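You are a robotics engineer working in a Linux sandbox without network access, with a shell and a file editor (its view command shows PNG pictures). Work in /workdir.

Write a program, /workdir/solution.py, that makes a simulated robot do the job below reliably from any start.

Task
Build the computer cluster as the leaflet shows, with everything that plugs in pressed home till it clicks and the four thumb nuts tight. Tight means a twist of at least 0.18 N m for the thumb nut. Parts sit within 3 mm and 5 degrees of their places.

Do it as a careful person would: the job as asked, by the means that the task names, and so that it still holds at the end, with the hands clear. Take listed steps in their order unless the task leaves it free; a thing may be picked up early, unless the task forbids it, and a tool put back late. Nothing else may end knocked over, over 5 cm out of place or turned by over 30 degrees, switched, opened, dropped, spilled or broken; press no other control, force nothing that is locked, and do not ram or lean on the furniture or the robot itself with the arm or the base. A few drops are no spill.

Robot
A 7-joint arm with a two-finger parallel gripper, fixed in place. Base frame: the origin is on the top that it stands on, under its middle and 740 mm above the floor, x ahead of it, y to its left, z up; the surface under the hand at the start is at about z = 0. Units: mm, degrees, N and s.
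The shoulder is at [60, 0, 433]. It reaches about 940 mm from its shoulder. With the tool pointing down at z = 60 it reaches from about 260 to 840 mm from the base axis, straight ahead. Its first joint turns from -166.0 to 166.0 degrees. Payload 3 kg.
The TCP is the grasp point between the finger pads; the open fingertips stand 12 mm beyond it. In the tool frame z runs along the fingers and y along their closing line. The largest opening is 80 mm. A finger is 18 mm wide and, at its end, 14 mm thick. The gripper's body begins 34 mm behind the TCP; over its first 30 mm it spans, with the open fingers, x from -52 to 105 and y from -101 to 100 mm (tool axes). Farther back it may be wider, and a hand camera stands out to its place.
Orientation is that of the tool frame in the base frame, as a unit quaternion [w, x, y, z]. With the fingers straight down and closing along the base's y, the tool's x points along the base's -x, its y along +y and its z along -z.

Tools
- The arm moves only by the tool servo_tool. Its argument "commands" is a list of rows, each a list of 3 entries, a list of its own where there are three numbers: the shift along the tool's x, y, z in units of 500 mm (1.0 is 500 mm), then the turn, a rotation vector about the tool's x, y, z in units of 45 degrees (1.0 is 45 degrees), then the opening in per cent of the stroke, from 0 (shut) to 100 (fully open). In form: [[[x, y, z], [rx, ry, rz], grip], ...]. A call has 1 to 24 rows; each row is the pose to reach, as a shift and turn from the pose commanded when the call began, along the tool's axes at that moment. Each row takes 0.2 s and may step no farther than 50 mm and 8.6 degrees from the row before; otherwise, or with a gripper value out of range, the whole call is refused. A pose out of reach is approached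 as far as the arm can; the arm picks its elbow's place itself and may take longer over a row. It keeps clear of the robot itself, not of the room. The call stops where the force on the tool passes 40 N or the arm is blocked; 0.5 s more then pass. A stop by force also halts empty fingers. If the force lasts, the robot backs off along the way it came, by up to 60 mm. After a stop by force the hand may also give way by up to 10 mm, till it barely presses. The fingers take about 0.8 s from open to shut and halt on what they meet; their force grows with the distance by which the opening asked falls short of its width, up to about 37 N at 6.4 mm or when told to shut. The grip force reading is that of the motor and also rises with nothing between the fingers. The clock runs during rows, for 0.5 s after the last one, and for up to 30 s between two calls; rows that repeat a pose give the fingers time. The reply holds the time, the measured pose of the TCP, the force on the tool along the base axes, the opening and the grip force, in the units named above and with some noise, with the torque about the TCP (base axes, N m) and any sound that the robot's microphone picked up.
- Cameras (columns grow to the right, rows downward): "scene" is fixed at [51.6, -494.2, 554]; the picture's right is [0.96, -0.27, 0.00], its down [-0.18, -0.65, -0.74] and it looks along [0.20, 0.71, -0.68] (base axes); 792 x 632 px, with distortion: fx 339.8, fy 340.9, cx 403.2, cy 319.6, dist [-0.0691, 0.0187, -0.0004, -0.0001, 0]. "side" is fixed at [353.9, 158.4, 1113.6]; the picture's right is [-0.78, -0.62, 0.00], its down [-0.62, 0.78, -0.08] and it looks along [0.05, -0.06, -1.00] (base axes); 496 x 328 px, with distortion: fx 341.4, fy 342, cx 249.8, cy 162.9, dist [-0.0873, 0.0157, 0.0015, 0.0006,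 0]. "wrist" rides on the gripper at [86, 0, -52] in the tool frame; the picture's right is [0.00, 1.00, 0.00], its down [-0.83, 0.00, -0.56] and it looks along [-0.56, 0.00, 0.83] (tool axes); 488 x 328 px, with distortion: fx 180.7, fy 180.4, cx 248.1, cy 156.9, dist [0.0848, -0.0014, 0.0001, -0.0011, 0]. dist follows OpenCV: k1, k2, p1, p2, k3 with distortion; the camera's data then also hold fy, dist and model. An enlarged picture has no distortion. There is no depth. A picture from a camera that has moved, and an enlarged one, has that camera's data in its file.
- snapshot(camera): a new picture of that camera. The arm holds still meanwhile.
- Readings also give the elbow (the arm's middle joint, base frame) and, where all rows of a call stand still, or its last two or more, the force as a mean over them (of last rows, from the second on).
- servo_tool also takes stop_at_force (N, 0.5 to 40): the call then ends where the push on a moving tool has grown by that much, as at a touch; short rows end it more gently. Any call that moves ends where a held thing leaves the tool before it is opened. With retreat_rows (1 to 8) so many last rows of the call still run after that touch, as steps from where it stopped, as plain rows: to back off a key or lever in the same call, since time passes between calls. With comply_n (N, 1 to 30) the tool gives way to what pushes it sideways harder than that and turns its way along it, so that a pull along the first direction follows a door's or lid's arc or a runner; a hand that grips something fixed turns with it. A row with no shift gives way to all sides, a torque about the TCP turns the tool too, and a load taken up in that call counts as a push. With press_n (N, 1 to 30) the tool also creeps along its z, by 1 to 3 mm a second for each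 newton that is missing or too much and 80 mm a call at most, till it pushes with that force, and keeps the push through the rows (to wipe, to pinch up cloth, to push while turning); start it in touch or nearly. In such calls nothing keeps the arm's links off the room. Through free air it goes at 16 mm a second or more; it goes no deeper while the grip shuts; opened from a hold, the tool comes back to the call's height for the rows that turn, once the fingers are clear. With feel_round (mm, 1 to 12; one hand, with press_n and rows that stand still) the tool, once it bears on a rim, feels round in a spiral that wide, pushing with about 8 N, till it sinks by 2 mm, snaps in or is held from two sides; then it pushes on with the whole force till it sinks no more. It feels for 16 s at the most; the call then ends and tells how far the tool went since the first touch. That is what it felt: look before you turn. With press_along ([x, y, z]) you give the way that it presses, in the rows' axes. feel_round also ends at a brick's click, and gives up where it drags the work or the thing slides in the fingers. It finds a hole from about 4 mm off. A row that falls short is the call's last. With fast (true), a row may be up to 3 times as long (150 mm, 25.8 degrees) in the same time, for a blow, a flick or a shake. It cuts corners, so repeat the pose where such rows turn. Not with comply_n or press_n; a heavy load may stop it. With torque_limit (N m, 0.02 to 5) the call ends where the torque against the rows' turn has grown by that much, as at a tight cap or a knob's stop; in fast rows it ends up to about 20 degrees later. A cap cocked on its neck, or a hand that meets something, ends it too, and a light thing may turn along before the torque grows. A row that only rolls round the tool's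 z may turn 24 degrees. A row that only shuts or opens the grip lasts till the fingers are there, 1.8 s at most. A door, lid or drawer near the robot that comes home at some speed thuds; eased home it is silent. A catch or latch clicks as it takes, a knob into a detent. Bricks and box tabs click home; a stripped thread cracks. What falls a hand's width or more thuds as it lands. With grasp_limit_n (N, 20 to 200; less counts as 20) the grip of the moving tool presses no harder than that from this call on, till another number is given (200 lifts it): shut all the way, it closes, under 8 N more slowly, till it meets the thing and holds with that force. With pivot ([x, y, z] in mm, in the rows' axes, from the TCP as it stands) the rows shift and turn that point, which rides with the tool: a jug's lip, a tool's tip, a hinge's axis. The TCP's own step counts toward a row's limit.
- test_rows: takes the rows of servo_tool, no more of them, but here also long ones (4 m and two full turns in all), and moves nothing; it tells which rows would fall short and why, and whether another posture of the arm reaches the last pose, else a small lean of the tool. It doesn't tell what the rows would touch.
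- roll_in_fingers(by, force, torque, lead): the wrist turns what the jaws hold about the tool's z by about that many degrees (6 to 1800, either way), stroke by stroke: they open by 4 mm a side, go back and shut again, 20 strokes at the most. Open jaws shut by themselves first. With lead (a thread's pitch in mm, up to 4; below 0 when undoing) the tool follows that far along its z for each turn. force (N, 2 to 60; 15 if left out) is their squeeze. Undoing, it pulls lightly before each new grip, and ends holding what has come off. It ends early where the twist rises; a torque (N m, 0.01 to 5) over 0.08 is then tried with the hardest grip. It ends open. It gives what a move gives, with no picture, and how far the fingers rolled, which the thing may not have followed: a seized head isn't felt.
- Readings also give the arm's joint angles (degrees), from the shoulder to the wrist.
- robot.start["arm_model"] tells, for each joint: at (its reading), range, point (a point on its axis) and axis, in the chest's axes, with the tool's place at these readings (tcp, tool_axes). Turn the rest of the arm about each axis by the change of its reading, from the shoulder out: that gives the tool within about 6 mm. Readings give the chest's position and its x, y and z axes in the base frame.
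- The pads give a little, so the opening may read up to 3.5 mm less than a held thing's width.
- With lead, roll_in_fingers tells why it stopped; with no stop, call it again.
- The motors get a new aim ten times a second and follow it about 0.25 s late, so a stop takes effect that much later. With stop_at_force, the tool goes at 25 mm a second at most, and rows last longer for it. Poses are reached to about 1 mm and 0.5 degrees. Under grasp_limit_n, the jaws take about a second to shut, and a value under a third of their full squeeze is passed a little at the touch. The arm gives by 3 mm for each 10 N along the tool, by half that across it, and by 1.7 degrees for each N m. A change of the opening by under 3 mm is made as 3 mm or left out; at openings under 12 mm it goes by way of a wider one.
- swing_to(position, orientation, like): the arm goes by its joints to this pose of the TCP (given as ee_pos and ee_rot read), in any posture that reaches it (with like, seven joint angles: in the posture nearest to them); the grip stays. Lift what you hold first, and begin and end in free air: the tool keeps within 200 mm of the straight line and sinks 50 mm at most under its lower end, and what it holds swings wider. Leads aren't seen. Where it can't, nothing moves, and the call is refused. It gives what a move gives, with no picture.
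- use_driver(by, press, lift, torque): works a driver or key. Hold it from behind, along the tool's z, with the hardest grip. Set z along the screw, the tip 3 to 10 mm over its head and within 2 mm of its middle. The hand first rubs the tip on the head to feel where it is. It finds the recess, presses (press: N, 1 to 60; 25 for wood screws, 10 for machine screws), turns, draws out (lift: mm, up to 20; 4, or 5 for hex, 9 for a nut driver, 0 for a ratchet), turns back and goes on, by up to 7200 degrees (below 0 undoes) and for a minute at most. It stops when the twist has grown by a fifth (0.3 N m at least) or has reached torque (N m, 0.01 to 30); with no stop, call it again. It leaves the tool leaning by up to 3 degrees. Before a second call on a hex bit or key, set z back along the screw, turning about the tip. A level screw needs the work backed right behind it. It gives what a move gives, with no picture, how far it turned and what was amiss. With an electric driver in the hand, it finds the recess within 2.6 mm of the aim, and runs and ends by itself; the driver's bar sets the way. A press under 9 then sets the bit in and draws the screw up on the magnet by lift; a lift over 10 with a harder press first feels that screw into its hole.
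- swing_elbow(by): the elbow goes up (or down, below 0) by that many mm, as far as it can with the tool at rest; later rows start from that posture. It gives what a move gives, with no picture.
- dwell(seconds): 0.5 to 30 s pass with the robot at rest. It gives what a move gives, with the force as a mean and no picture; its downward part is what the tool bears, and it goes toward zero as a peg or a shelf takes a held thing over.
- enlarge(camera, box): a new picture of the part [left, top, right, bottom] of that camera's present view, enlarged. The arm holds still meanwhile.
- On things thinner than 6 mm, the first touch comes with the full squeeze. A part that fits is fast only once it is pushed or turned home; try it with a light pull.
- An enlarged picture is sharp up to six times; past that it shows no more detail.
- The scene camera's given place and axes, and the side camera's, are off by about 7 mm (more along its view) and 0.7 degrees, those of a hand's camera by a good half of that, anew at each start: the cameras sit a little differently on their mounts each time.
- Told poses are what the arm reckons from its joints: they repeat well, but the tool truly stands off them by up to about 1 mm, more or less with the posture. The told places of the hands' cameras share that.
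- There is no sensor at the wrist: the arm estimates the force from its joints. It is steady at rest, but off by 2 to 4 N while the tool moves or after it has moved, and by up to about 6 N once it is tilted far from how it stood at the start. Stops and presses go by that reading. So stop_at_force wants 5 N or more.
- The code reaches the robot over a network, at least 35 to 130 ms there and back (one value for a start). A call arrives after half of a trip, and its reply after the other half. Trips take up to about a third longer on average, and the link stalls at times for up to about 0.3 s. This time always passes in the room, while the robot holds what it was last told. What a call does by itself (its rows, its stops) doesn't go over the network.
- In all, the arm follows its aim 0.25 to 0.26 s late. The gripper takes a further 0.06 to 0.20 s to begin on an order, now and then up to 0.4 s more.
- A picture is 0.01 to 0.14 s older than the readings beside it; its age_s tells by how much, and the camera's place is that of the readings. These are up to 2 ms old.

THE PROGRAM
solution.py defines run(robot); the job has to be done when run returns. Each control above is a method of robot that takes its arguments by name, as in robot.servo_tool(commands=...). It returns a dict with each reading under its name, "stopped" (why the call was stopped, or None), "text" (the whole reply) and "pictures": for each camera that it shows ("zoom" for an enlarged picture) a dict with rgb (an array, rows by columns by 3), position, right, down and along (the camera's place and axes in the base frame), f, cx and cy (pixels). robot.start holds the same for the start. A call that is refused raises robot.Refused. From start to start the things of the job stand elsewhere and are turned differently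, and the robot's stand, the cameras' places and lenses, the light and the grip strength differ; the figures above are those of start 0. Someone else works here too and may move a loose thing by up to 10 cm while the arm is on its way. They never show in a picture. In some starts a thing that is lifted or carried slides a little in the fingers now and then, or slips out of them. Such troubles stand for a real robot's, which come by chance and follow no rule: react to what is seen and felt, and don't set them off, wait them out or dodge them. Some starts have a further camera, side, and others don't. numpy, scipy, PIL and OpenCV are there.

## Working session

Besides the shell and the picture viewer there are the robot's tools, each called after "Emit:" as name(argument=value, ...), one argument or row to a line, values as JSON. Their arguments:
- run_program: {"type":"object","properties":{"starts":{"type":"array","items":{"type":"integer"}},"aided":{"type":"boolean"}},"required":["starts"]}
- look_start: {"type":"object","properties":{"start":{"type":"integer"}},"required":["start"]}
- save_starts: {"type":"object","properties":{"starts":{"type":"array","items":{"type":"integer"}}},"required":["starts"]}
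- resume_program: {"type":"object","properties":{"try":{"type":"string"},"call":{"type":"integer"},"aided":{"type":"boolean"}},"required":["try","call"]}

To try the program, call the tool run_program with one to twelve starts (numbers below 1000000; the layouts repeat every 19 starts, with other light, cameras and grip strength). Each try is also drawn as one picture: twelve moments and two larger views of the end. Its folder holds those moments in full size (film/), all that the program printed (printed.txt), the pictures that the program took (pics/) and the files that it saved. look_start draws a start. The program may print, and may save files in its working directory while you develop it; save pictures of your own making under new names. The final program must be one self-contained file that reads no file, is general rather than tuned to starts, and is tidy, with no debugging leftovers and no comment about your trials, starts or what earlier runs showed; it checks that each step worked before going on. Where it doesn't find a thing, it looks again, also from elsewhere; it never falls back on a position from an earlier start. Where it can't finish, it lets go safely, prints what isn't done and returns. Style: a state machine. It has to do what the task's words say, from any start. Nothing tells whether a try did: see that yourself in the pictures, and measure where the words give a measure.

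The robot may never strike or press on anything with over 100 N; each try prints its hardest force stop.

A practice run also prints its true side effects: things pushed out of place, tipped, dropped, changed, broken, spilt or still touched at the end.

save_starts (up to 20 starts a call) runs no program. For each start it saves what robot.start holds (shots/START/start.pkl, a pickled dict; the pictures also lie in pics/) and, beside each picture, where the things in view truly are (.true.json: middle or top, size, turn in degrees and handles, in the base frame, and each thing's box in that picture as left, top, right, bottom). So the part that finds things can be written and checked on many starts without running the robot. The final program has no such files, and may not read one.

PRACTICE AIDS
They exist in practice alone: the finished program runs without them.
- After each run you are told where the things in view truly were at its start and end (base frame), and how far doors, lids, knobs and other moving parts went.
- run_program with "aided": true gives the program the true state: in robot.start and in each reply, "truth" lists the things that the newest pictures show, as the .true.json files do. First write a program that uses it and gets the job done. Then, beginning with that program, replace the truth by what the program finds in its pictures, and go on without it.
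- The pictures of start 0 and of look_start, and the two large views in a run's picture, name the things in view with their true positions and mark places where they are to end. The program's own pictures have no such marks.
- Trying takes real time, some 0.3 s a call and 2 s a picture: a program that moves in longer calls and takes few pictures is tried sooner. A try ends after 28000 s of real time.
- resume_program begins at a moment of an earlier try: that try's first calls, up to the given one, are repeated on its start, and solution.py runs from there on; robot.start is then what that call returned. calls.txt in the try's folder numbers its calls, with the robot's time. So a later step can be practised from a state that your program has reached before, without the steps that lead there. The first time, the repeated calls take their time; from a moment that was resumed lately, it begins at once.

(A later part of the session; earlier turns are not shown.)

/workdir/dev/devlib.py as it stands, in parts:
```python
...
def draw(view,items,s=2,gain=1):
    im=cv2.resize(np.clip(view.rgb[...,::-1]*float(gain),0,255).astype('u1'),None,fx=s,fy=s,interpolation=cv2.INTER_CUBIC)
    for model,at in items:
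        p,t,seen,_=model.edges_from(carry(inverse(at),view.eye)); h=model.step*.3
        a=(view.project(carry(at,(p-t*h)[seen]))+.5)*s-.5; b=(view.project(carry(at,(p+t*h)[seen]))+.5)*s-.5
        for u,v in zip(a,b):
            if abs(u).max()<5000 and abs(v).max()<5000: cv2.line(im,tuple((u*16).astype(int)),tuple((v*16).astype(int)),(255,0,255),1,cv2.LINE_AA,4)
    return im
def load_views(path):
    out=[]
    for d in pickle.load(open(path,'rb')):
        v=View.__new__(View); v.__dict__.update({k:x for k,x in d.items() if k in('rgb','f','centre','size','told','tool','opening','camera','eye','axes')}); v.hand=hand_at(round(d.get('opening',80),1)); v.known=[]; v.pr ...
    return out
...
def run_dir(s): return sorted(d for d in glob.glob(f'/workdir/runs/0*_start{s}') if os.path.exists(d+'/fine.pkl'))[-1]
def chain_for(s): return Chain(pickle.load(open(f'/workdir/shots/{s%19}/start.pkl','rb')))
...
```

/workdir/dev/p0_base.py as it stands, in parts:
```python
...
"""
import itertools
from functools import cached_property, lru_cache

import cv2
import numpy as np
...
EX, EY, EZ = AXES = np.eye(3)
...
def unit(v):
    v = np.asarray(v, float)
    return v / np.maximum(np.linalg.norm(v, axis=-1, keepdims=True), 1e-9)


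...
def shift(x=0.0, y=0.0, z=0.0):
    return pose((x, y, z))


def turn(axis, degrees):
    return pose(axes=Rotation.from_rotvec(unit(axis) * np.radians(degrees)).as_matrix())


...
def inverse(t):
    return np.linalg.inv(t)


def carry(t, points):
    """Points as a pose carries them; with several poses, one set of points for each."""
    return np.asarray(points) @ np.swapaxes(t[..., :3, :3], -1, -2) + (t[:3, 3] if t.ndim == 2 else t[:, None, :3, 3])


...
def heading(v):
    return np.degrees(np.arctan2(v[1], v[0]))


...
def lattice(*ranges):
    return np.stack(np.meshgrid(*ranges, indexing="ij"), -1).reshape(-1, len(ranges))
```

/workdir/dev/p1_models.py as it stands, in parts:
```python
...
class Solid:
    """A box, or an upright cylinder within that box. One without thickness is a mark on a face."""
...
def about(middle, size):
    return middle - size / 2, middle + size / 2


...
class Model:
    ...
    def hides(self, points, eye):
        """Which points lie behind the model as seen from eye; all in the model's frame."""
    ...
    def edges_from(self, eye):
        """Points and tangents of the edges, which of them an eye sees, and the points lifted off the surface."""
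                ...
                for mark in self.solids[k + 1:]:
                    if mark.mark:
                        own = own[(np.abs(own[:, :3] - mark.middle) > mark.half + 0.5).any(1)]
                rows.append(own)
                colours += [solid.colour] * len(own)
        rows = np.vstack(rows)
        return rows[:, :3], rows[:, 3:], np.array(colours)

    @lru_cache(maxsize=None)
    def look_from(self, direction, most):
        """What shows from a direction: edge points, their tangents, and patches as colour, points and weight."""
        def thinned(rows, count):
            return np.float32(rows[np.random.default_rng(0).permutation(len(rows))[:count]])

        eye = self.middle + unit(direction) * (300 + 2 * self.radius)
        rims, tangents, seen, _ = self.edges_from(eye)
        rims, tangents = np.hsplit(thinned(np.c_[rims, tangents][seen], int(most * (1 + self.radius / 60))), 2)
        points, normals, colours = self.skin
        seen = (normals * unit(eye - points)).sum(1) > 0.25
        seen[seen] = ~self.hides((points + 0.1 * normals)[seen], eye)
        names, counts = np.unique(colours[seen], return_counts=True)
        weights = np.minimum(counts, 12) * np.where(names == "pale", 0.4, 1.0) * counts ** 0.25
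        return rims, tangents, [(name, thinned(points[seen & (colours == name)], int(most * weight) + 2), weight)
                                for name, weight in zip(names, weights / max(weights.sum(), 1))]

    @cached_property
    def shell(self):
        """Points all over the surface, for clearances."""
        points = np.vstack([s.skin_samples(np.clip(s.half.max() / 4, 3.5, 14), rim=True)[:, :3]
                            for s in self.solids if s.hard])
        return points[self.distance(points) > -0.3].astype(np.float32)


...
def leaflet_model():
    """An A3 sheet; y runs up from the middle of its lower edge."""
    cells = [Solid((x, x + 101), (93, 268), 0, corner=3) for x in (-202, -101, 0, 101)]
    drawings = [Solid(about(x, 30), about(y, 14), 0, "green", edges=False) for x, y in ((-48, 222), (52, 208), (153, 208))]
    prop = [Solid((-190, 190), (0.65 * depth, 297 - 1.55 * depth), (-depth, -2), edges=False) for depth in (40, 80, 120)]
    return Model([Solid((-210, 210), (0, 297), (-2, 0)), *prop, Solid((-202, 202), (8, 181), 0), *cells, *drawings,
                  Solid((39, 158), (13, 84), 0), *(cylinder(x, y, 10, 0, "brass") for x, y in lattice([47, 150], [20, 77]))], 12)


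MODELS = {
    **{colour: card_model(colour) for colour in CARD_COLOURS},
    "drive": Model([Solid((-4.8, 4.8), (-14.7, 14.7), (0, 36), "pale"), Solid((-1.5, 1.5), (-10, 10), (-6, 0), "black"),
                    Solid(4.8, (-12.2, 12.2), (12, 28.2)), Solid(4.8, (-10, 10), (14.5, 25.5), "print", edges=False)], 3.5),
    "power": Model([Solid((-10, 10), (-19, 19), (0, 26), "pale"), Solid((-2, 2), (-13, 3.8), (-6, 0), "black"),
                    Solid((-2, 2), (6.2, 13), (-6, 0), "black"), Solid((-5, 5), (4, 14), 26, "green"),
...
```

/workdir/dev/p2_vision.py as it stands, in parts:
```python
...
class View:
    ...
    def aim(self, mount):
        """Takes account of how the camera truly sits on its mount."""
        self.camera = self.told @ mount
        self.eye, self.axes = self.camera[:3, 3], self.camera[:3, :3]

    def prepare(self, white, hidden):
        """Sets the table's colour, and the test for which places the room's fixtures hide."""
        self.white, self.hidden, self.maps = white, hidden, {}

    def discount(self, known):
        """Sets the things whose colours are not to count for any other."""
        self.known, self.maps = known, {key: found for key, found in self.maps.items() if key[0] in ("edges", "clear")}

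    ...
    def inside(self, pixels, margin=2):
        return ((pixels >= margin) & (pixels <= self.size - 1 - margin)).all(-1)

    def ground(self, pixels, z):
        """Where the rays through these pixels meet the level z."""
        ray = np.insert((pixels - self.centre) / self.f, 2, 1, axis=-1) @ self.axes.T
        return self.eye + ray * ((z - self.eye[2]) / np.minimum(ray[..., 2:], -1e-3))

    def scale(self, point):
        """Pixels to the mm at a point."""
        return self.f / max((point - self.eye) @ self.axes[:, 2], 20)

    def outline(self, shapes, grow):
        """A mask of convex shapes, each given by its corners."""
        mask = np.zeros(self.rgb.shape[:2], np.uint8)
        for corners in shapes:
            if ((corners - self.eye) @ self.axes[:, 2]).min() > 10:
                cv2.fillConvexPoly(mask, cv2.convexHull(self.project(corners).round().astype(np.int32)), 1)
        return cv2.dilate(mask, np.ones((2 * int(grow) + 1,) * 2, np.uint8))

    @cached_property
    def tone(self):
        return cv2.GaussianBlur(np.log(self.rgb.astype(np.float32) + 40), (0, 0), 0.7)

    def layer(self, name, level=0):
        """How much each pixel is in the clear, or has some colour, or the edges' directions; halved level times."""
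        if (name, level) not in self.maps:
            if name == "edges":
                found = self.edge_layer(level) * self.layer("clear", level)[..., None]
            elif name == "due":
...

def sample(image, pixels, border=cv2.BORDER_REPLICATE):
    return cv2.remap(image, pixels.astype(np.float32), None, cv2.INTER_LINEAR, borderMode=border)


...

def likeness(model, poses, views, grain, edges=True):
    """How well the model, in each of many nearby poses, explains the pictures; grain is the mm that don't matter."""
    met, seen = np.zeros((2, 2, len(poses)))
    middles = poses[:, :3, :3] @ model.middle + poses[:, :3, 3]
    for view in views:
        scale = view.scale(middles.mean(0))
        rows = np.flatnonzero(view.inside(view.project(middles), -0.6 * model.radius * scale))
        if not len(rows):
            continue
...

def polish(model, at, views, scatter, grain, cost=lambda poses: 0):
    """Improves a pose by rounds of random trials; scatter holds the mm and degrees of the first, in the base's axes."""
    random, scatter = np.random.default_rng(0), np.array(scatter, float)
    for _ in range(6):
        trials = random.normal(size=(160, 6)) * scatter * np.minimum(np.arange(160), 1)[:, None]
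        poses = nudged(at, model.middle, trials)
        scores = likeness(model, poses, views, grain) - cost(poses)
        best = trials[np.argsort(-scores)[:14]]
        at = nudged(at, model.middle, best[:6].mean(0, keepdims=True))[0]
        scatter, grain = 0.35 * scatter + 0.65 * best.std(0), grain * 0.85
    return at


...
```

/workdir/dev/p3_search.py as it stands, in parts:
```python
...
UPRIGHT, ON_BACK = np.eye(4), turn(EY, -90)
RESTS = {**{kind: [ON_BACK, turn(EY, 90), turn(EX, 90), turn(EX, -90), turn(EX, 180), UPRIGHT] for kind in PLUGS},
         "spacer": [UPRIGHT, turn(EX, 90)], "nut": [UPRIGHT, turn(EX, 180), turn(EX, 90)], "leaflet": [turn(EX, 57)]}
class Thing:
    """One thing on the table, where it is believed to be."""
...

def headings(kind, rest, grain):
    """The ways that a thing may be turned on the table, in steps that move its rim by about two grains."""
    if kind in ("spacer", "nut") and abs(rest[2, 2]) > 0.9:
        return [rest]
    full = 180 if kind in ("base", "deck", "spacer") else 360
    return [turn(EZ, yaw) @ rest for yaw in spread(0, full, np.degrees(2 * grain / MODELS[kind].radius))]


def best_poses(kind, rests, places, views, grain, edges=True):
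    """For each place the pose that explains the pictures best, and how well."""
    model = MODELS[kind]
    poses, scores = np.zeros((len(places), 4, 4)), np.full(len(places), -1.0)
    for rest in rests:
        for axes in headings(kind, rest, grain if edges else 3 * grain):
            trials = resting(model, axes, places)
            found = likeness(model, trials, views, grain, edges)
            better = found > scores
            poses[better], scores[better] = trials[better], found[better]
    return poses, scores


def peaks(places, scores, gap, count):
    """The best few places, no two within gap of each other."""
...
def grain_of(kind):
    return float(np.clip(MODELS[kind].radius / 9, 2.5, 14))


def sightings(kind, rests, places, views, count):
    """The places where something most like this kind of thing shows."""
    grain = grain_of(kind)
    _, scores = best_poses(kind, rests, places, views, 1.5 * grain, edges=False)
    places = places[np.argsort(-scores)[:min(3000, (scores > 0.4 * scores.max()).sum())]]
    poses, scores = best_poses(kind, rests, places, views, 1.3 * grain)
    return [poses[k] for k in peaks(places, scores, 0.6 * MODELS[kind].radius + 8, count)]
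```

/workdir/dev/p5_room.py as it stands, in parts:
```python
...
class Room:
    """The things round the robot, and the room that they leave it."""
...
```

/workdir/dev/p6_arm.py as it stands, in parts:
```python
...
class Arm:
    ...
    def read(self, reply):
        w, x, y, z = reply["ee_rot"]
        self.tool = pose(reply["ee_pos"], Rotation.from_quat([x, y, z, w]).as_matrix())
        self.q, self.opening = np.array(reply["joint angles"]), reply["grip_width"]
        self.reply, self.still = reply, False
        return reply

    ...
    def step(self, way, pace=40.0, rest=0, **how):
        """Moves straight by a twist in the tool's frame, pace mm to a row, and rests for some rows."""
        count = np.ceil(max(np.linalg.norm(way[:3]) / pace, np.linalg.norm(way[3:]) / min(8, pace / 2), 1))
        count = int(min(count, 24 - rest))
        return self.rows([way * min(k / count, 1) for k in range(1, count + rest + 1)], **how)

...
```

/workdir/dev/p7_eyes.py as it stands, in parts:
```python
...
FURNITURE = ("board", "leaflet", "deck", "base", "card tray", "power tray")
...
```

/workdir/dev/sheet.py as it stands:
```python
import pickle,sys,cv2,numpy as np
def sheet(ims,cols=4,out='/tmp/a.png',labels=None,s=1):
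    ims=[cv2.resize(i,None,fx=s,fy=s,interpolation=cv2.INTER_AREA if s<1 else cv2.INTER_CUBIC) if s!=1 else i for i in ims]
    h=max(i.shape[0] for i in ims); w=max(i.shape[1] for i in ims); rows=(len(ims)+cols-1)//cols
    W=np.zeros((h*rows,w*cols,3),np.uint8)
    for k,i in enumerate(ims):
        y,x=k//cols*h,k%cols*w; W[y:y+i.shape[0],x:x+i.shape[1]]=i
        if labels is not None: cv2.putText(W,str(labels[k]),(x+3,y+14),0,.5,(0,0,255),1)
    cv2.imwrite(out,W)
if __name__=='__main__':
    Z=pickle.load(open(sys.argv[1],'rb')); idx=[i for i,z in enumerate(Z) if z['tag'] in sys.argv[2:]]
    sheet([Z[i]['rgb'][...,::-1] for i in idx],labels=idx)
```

View /tmp/a.png

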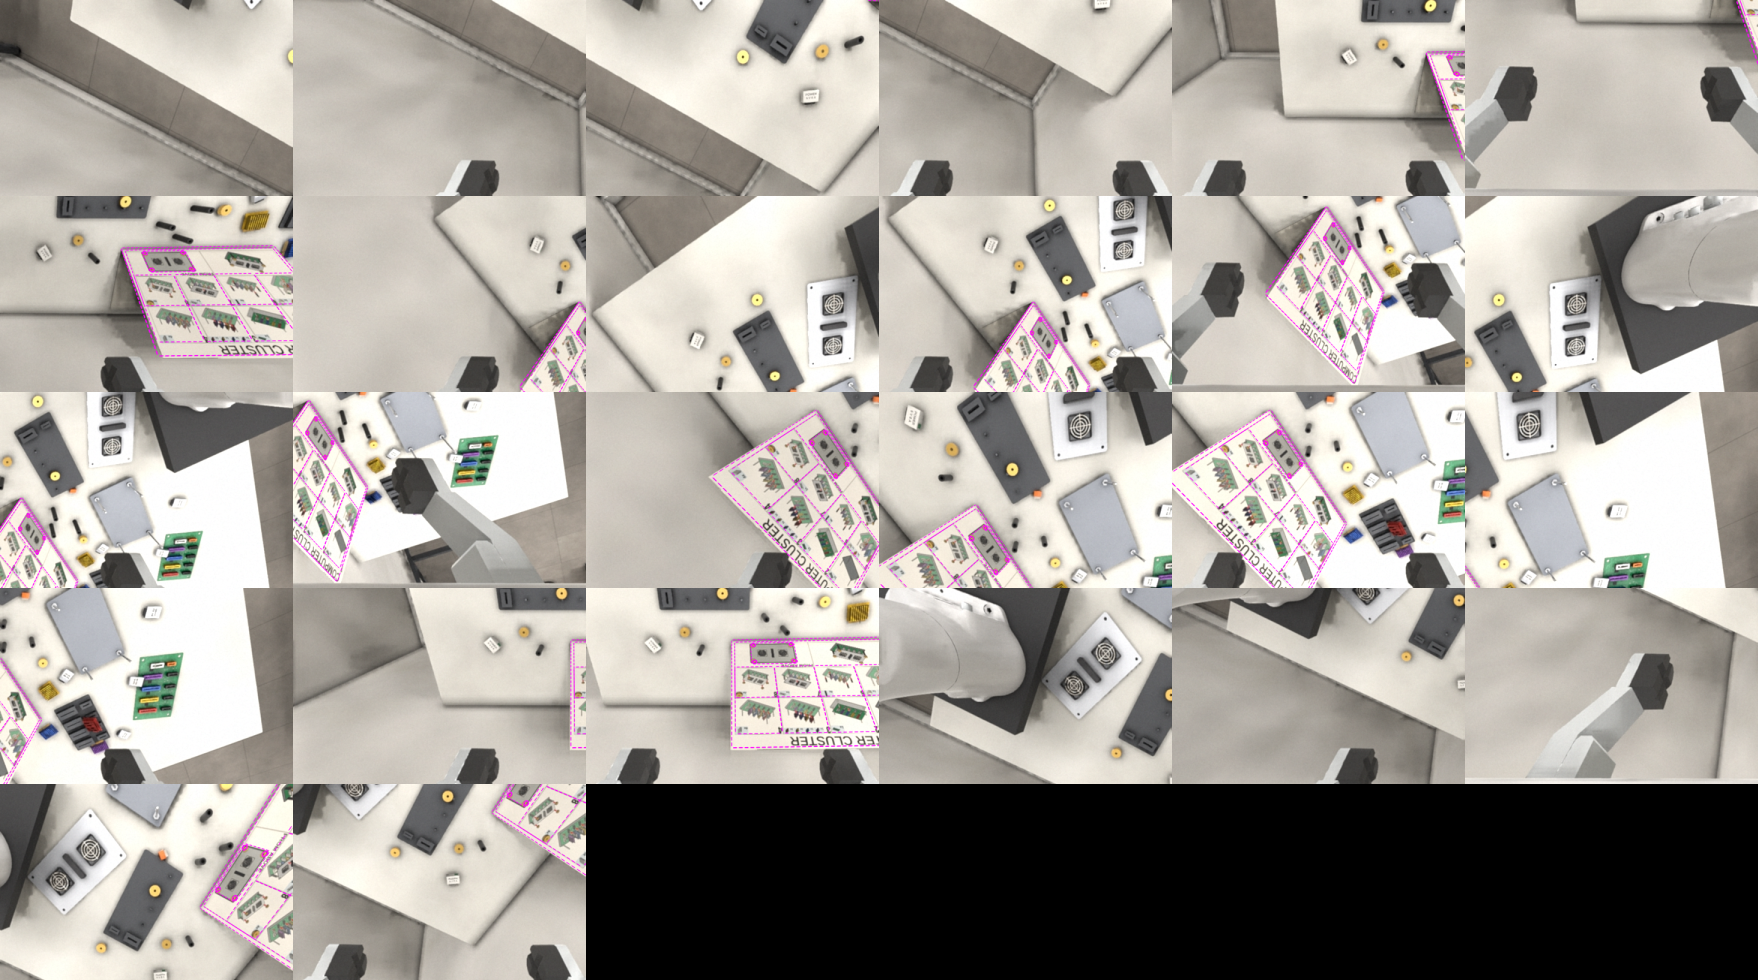

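```bash
cd /workdir/dev && python3 - <<'EOF'
s=open('p1_models.py').read()
s=s.replace('Solid(about(x, 30), about(y, 14), 0, "green", edges=False)','Solid(about(x, 46), about(y, 16), 0, "green", edges=False)')
open('p1_models.py','w').write(s)
s=open('p3_search.py').read()
a=s.index('def sightings')
s=s[:a]+'''def sightings(kind, rests, places, views, count):
    """Rough poses where something most like this kind of thing shows; places gives places at a step."""
    grain = grain_of(kind)
    places = places(2.6 * grain)
    _, scores = best_poses(kind, rests, places, views, 3 * grain, edges=False)
    places = places[np.argsort(-scores)[:min(60 * count, (scores > 0.3 * scores.max()).sum())]]
    places = (places[:, None] + 0.65 * grain * lattice([-1, 1], [-1, 1], [0])).reshape(-1, 3)
    poses, scores = best_poses(kind, rests, places, views, 1.3 * grain)
    return [poses[k] for k in peaks(places, scores, 0.6 * MODELS[kind].radius + 8, count)]


'''
s=s.replace("headings(kind, rest, grain if edges else 3 * grain)","headings(kind, rest, grain)")
open('p3_search.py','w').write(s)
EOF
cat > t_big.py <<'EOF'
from devlib import *
for s in map(int,sys.argv[1:]):
    views=load_views(run_dir(s)+'/coarse.pkl'); m=pickle.load(open(run_dir(s)+'/fine_more.pkl','rb')); room=Room(chain_for(s)); line=f'{s}: '; t0=time.process_time()
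    for v in views: v.aim(np.eye(4))
    for kind in FURNITURE:
        for v in views:
            if kind in('board','deck'): v.prepare(m['white'],room.hidden)
            v.discount(room.things)
        g=grain_of(kind); out=[]; t0=time.process_time()
        for at in sightings(kind,RESTS.get(kind,[UPRIGHT]),room.places,views,3):
            at=polish(MODELS[kind],at,views,(g,g,.01,.01,.01,5),g*.7); out.append((likeness(MODELS[kind],at[None],views,g*.4)[0],at))
        out.sort(key=lambda o:-o[0]); room.things.append(Thing(kind,out[0][1])); at=out[0][1]
        line+=f'{kind} {time.process_time()-t0:.1f}s {out[0][0]:.2f}/{out[1][0]:.2f} {at[0,3]:.0f},{at[1,3]:.0f},{heading(at[:,0]):.0f} | '
    print(line)
EOF
python3 t_big.py 0 1 2 3 5 & python3 t_big.py 6 7 8 13 16; wait
```

```text
0: board 7.9s 0.61/0.13 626,267,-137 | leaflet 21.2s 0.52/0.11 621,-115,-134 | deck 3.6s 0.56/0.35 190,-110,39 | base 4.2s 0.52/0.36 446,49,45 | card tray 5.3s 0.72/0.41 731,159,-141 | power tray 4.2s 0.72/0.34 339,-219,-135 | 
1: board 7.1s 0.62/0.25 124,451,-168 | leaflet 10.6s 0.16/0.00 312,-378,0 | deck 3.4s 0.31/0.19 253,-223,90 | base 2.1s 0.42/0.29 390,-131,90 | card tray 2.5s 0.30/0.27 370,-154,10 | power tray 4.7s 0.37/0.22 402,-129,-89 | 
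2: board 7.3s 0.56/0.25 171,434,-107 | leaflet 13.1s 0.43/0.13 522,121,-91 | deck 3.7s 0.50/0.30 220,-113,86 | base 4.0s 0.52/0.34 281,148,90 | card tray 5.3s 0.63/0.63 398,419,-90 | power tray 4.7s 0.70/0.34 397,-129,-89 | 
3: board 6.5s 0.49/0.20 169,628,-113 | leaflet 15.2s 0.44/0.13 528,343,-89 | deck 2.7s 0.52/0.25 218,67,70 | base 4.2s 0.53/0.33 282,354,90 | card tray 4.7s 0.31/0.30 362,8,5 | power tray 5.6s 0.47/0.26 397,68,91 | 
5: board 7.4s 0.56/0.26 191,408,39 | leaflet 21.9s 0.46/0.15 519,94,-90 | deck 2.4s 0.58/0.38 143,-251,76 | base 2.3s 0.49/0.38 282,48,90 | card tray 4.4s 0.67/0.65 424,359,-93 | power tray 3.4s 0.78/0.34 369,-205,-89 | 
6: board 8.4s 0.58/0.26 118,334,-40 | leaflet 21.5s 0.51/0.14 507,-49,-90 | deck 3.8s 0.60/0.31 162,-320,87 | base 3.6s 0.52/0.31 283,-49,90 | card tray 5.4s 0.75/0.32 400,227,-90 | power tray 3.8s 0.63/0.33 399,-331,90 | 
7: board 9.1s 0.57/0.23 397,252,-128 | leaflet 18.1s 0.52/0.00 553,-166,-139 | deck 4.2s 0.58/0.34 134,-180,51 | base 3.7s 0.49/0.34 380,-21,45 | card tray 5.3s 0.70/0.33 679,109,-136 | power tray 3.4s 0.75/0.56 255,-303,-135 | 
8: board 9.3s 0.62/0.25 519,259,-116 | leaflet 20.7s 0.45/0.11 545,-179,-137 | deck 4.0s 0.56/0.29 140,-207,48 | base 3.5s 0.47/0.40 373,-22,45 | card tray 4.9s 0.72/0.50 678,93,-137 | power tray 3.2s 0.75/0.53 252,-306,-135 | 
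13: board 7.1s 0.55/0.24 220,430,-113 | leaflet 26.5s 0.48/0.18 512,67,-89 | deck 3.9s 0.59/0.31 150,-257,78 | base 3.7s 0.50/0.41 284,50,90 | card tray 4.8s 0.71/0.48 357,355,-114 | power tray 3.7s 0.75/0.36 398,-235,-90 | 
16: board 5.6s 0.45/0.15 204,615,-85 | leaflet 16.8s 0.41/0.07 514,350,-90 | deck 3.6s 0.51/0.30 204,83,89 | base 3.7s 0.52/0.36 289,355,90 | card tray 5.1s 0.34/0.33 357,24,5 | power tray 5.4s 0.46/0.35 391,89,92 | 
```

```bash
cd /workdir/dev && python3 -m cProfile -s tottime t_big.py 0 | head -22 | cut -c1-150
```

```text
0: board 6.2s 0.61/0.13 626,267,-137 | leaflet 16.3s 0.52/0.11 621,-115,-134 | deck 4.1s 0.56/0.35 190,-110,39 | base 4.7s 0.52/0.36 446,49,45 | card 
         2629707 function calls (2610449 primitive calls) in 42.900 seconds

   Ordered by: internal time

   ncalls  tottime  percall  cumtime  percall filename:lineno(function)
    25055   15.751    0.001   15.782    0.001 p2_vision.py:220(project)
    40246   10.916    0.000   10.916    0.000 {remap}
      324    5.153    0.016   41.737    0.129 p2_vision.py:204(likeness)
    92923    1.876    0.000    1.876    0.000 {method 'reduce' of 'numpy.ufunc' objects}
  425/400    1.110    0.003    2.495    0.006 p2_vision.py:106(colour_layer)
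    57881    0.677    0.000    0.677    0.000 {method 'astype' of 'numpy.ndarray' objects}
    61368    0.528    0.000    1.703    0.000 _methods.py:117(_mean)
      641    0.402    0.001    0.402    0.001 {GaussianBlur}
     1481    0.387    0.000    0.941    0.001 p1_models.py:95(hides)
     8700    0.314    0.000    0.314    0.000 p2_vision.py:46(project)
     6532    0.256    0.000    0.433    0.000 _linalg.py:557(inv)
      425    0.255    0.001    0.255    0.001 {split}
     1025    0.243    0.000    0.299    0.000 p2_vision.py:16(within)
    61476    0.224    0.000    0.274    0.000 _methods.py:75(_count_reduce_items)
     8100    0.169    0.000    0.300    0.000 p2_vision.py:50(inside)
     2533    0.163    0.000    0.246    0.000 p1_models.py:148(thinned)
```

```bash
cd /workdir/dev && python3 - <<'EOF'
s=open('p2_vision.py').read()
a=s.index('def likeness'); b=s.index('def polish')
s=s[:a]+'''def likeness(model, poses, views, grain, samples=60):
    """How well the model, in each of many like poses, explains the pictures; grain is the mm that don't matter.

    With fewer than ten samples only the colours count.
    """
    colour, outline, due = np.zeros((3, len(poses)))
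    middles = carry(poses, [model.middle])[:, 0]
    for view in views:
        rows = np.flatnonzero(view.inside(view.project(middles), -model.radius * view.scale(view.ground(view.size / 2, 10))))
        if not len(rows):
            continue
        middle = middles[rows].mean(0)
        level = int(np.clip(np.round(np.log2(grain * view.scale(middle) / 1.6)), 0, 5))
        sight = unit(view.eye - middle) @ poses[rows[0], :3, :3]
        rims, ends, patches = model.look_from(tuple(np.round(sight * 4)), samples)
        lens = np.array([[view.f, 0, view.centre[0]], [0, view.f, view.centre[1]], [0, 0, 2 ** level]]) @ inverse(view.camera)[:3]
        lens = np.float32(lens @ poses[rows]).transpose(1, 0, 2).reshape(-1, 4)

        def project(points):
            x, y, z = (lens @ points).reshape(3, len(rows), -1)
            z = 1 / np.maximum(z, 1)
            return x * z, y * z

        def read(name, x, y):
            return cv2.remap(view.layer(name, level), x, y, cv2.INTER_LINEAR)

        for name, points, weight in patches:
            colour[rows] += weight * read(name, *project(points)).mean(1)
        x, y = project(rims)
        due[rows] += read("due", x, y).mean(1)
        if samples >= 10:
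            found = read("edges", x, y)
            x, y = np.subtract(project(ends), (x, y))
            outline[rows] += ((found[..., 0] * (y * y - x * x) - found[..., 1] * (2 * x * y)) / (x * x + y * y + 1e-6)).mean(1)
    return (np.sqrt(colour * outline.clip(0)) if samples >= 10 else colour) / np.maximum(due, 0.9)


'''+s[b:]
s=s.replace('''def sample(image, pixels, border=cv2.BORDER_REPLICATE):
    return cv2.remap(image, pixels.astype(np.float32), None, cv2.INTER_LINEAR, borderMode=border)''','''def sample(image, pixels):
    return cv2.remap(image, pixels.astype(np.float32), None, cv2.INTER_LINEAR, borderMode=cv2.BORDER_REPLICATE)''')
open('p2_vision.py','w').write(s)
s=open('p1_models.py').read()
a=s.index('    @lru_cache(maxsize=None)\n    def look_from'); b=s.index('    @cached_property\n    def shell')
s=s[:a]+'''    @lru_cache(maxsize=None)
    def look_from(self, direction, most):
        """What shows from a direction: short pieces of edges as starts and ends, and patches as colour, points and weight."""
        def thinned(points, count):
            points = points[np.random.default_rng(0).permutation(len(points))[:int(count) + 2]]
            return np.float32(np.c_[points, np.ones(len(points))].T)

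        eye = self.middle + unit(direction) * (300 + 2 * self.radius)
        rims, tangents, shown, _ = self.edges_from(eye)
        points, normals, colours = self.skin
        seen = (normals * unit(eye - points)).sum(1) > 0.25
        seen[seen] = ~self.hides((points + 0.1 * normals)[seen], eye)
        names, counts = np.unique(colours[seen], return_counts=True)
        weights = np.minimum(counts, 12) * np.where(names == "pale", 0.4, 1.0) * counts ** 0.25
        patches = [(name, thinned(points[seen & (colours == name)], 0.6 * most * weight), weight)
                   for name, weight in zip(names, weights / max(weights.sum(), 1))]
        most *= 2 if self.radius > 100 else 1
        return thinned(rims[shown], most), thinned((rims + tangents)[shown], most), patches

'''+s[b:]
open('p1_models.py','w').write(s)
s=open('p3_search.py').read()
s=s.replace("def best_poses(kind, rests, places, views, grain, edges=True):","def best_poses(kind, rests, places, views, grain, samples):")
s=s.replace("likeness(model, trials, views, grain, edges)","likeness(model, trials, views, grain, samples)")
s=s.replace("3 * grain, edges=False)","3 * grain, 8)").replace("views, 1.3 * grain)","views, 1.3 * grain, 30)")
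s=s.replace("min(60 * count, (scores > 0.3 * scores.max()).sum())","min(700, (scores > 0.3 * scores.max()).sum())")
open('p3_search.py','w').write(s)
s=open('p0_base.py').read()
s=s.replace('''import itertools
from functools import cached_property, lru_cache

import cv2''','''import itertools
from functools import cached_property, lru_cache

import cv2''')
open('p0_base.py','w').write(s)
EOF
python3 -c "
import numpy as np; np.show_config()" | grep -i -E "name|threads|version" | head; python3 -c "import threadpoolctl" ; env | grep -i thread; python3 t_big.py 0 1 3 & python3 t_big.py 6 16; wait
```

```text
      "name": "gcc",
      "version": "14.2.1",
      "name": "cython",
      "version": "3.2.1",
      "name": "gcc",
      "version": "14.2.1",
      "name": "scipy-openblas",
      "version": "0.3.30",
      "openblas configuration": "OpenBLAS 0.3.30  USE64BITINT DYNAMIC_ARCH NO_AFFINITY Haswell MAX_THREADS=64",
      "name": "scipy-openblas",
6: board 3.9s 0.59/0.28 117,334,-40 | leaflet 2.7s 0.50/0.10 507,-49,-90 | deck 6.3s 0.62/0.33 164,-320,87 | base 1.7s 0.53/0.36 284,-49,90 | card tray 2.0s 0.77/0.33 400,227,-90 | power tray 1.5s 0.64/0.36 399,-329,90 | 
16: board 8.8s 0.11/0.11 230,638,-152 | leaflet 3.2s 0.42/0.31 513,351,-89 | deck 6.1s 0.53/0.26 204,83,88 | base 1.3s 0.57/0.41 288,352,90 | card tray 1.5s 0.37/0.33 360,21,8 | power tray 1.4s 0.47/0.31 390,88,93 | 
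0: board 4.5s 0.62/0.15 626,268,-137 | leaflet 4.3s 0.51/0.14 622,-115,-135 | deck 6.0s 0.59/0.34 189,-110,38 | base 1.6s 0.50/0.30 446,50,45 | card tray 2.8s 0.73/0.57 731,159,-141 | power tray 1.2s 0.71/0.35 339,-220,-134 | 
1: board 7.8s 0.60/0.28 123,451,-168 | leaflet 4.3s 0.44/0.17 507,155,-90 | deck 5.7s 0.51/0.28 254,-116,90 | base 1.5s 0.56/0.43 282,157,90 | card tray 1.4s 0.65/0.55 402,433,-90 | power tray 1.3s 0.65/0.36 401,-132,91 | 
3: board 6.7s 0.46/0.22 170,628,-113 | leaflet 2.1s 0.45/0.17 528,343,-89 | deck 3.2s 0.54/0.28 218,66,69 | base 1.7s 0.58/0.38 282,353,90 | card tray 1.0s 0.35/0.30 366,6,6 | power tray 1.4s 0.47/0.26 397,65,91 | 
numpy/__config__.py:155: UserWarning: Install `pyyaml` for better output
  warnings.warn("Install `pyyaml` for better output", stacklevel=1)
Traceback (most recent call last):
  File "<string>", line 1, in <module>
    import threadpoolctl
ModuleNotFoundError: No module named 'threadpoolctl'
```

```bash
cd /workdir/dev && sed -i '1s/^/import os; os.environ["OPENBLAS_NUM_THREADS"]="1"\n/' devlib.py && cat > t_dbg.py <<'EOF'
from devlib import *
s=16
views=load_views(run_dir(s)+'/coarse.pkl'); m=pickle.load(open(run_dir(s)+'/fine_more.pkl','rb')); room=Room(chain_for(s))
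for v in views: v.aim(np.eye(4)); v.prepare(m['white'],room.hidden)
for kind,at in m['things']:
    if kind in('board','card tray','power tray'):
        g=grain_of(kind); M=MODELS[kind]; P=np.array([at,at@turn(EZ,180),at@shift(9,9),at@turn(EZ,8)])
        print(kind,at[:3,3],[[round(likeness(M,p[None],views,gr,n)[0],2) for p in P] for gr,n in((3*g,8),(1.3*g,30),(.4*g,60))])
        pl=room.places(2.6*g); _,sc=best_poses(kind,[UPRIGHT],pl,views,3*g,8); d=np.linalg.norm(pl-at[:3,3],axis=1); print(len(pl),sc.max(),pl[sc.argmax()],sc[d<30],(sc>sc[d<30].max()).sum())
        for v in views:
            l=likeness(M,at[None],[v],1.3*g,30)[0]
            if l>0: print('   ',round(l,2),v.project(at[:3,3]),round(v.scale(at[:3,3]),2),round(v.scale(v.ground(v.size/2,10)),2))
EOF
python3 t_dbg.py
```

```text
board [197.28 612.6    0.4 ] [[np.float64(0.19), np.float64(0.04), np.float64(0.16), np.float64(0.19)], [np.float64(0.23), np.float64(0.09), np.float64(0.2), np.float64(0.18)], [np.float64(0.31), np.float64(0.1), np.float64(0.28), np.float64(0.36)]]
1047 0.20110423122469967 [182.  592.4   0. ] [0.2  0.17 0.18 0.16] 0
    0.0 [507.57 277.55] 0.47 0.56
    0.15 [286.08 277.57] 0.47 0.56
    0.14 [288.06 119.94] 0.49 0.47
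    0.13 [470.26 329.09] 0.56 0.68
    0.23 [465.66 168.18] 0.55 0.56
    0.14 [244.18 331.38] 0.57 0.69
    0.26 [244.17 168.19] 0.55 0.56
card tray [411.01 629.83  -1.51] [[np.float64(0.39), np.float64(0.4), np.float64(0.44), np.float64(0.34)], [np.float64(0.27), np.float64(0.26), np.float64(0.25), np.float64(0.3)], [np.float64(0.34), np.float64(0.27), np.float64(0.24), np.float64(0.3)]]
1232 0.8506209995867874 [401.64 104.1    0.  ] [0.38 0.37 0.36] 56
    0.07 [539.49   4.57] 0.65 0.56
    0.0 [416.97 162.88] 0.45 0.46
    0.0 [192.   318.28] 0.44 0.56
    0.0 [189.67 162.52] 0.46 0.47
    0.5 [360.9  222.82] 0.51 0.56
    0.48 [139.4  222.84] 0.51 0.56
power tray [390.58  83.44  -1.5 ] [[np.float64(0.91), np.float64(0.88), np.float64(0.86), np.float64(0.87)], [np.float64(0.53), np.float64(0.56), np.float64(0.46), np.float64(0.46)], [np.float64(0.67), np.float64(0.6), np.float64(0.49), np.float64(0.49)]]
1047 0.8957183727556844 [364.   82.8   0. ] [0.9  0.88] 0
    0.25 [351.51 -32.18] 0.8 0.68
    0.3 [405.61 -10.01] 0.66 0.56
    0.32 [184.11 -10.01] 0.66 0.56
    0.51 [316.37 275.54] 0.59 0.68
    0.53 [314.99 115.77] 0.58 0.56
    0.1 [316.37 -43.92] 0.59 0.46
    0.51 [ 88.03 277.07] 0.6 0.69
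    0.54 [ 93.49 115.79] 0.58 0.56
    0.06 [ 86.65 -49.25] 0.61 0.47
    0.05 [443.28 -55.81] 0.7 0.55
    0.62 [222.39 100.32] 0.71 0.68
    0.13 [222.96 -55.81] 0.7 0.56
    0.23 [-7.36 99.21] 0.72 0.69
    0.1 [  1.44 -55.84] 0.7 0.56
    0.31 [428.54  -9.06] 0.66 0.55
    0.33 [208.2   -8.99] 0.66 0.56
    0.46 [461.93 185.26] 0.66 0.69
    0.39 [454.62  27.19] 0.64 0.56
    0.57 [233.98 185.09] 0.65 0.68
    0.43 [234.32  27.17] 0.64 0.56
```

```bash
cd /workdir/dev && cat > t_dbg.py <<'EOF'
from devlib import *
s=16
views=load_views(run_dir(s)+'/coarse.pkl'); m=pickle.load(open(run_dir(s)+'/fine_more.pkl','rb')); room=Room(chain_for(s))
for v in views: v.aim(np.eye(4)); v.prepare(m['white'],room.hidden)
at=dict(m['things'])['board']; ims=[]
for v in views:
    if v.inside(v.project(at[:3,3])):
        ims+=[draw(v,[(MODELS['board'],at),(MODELS['card tray'],dict(m['things'])['card tray'])],1)]+[cv2.cvtColor((v.layer(n)*255).astype('u1'),cv2.COLOR_GRAY2BGR) for n in('clear','green','dark')]
sheet(ims,cols=4,s=.8)
EOF
python3 t_dbg.py
```

```text
(no output)
```

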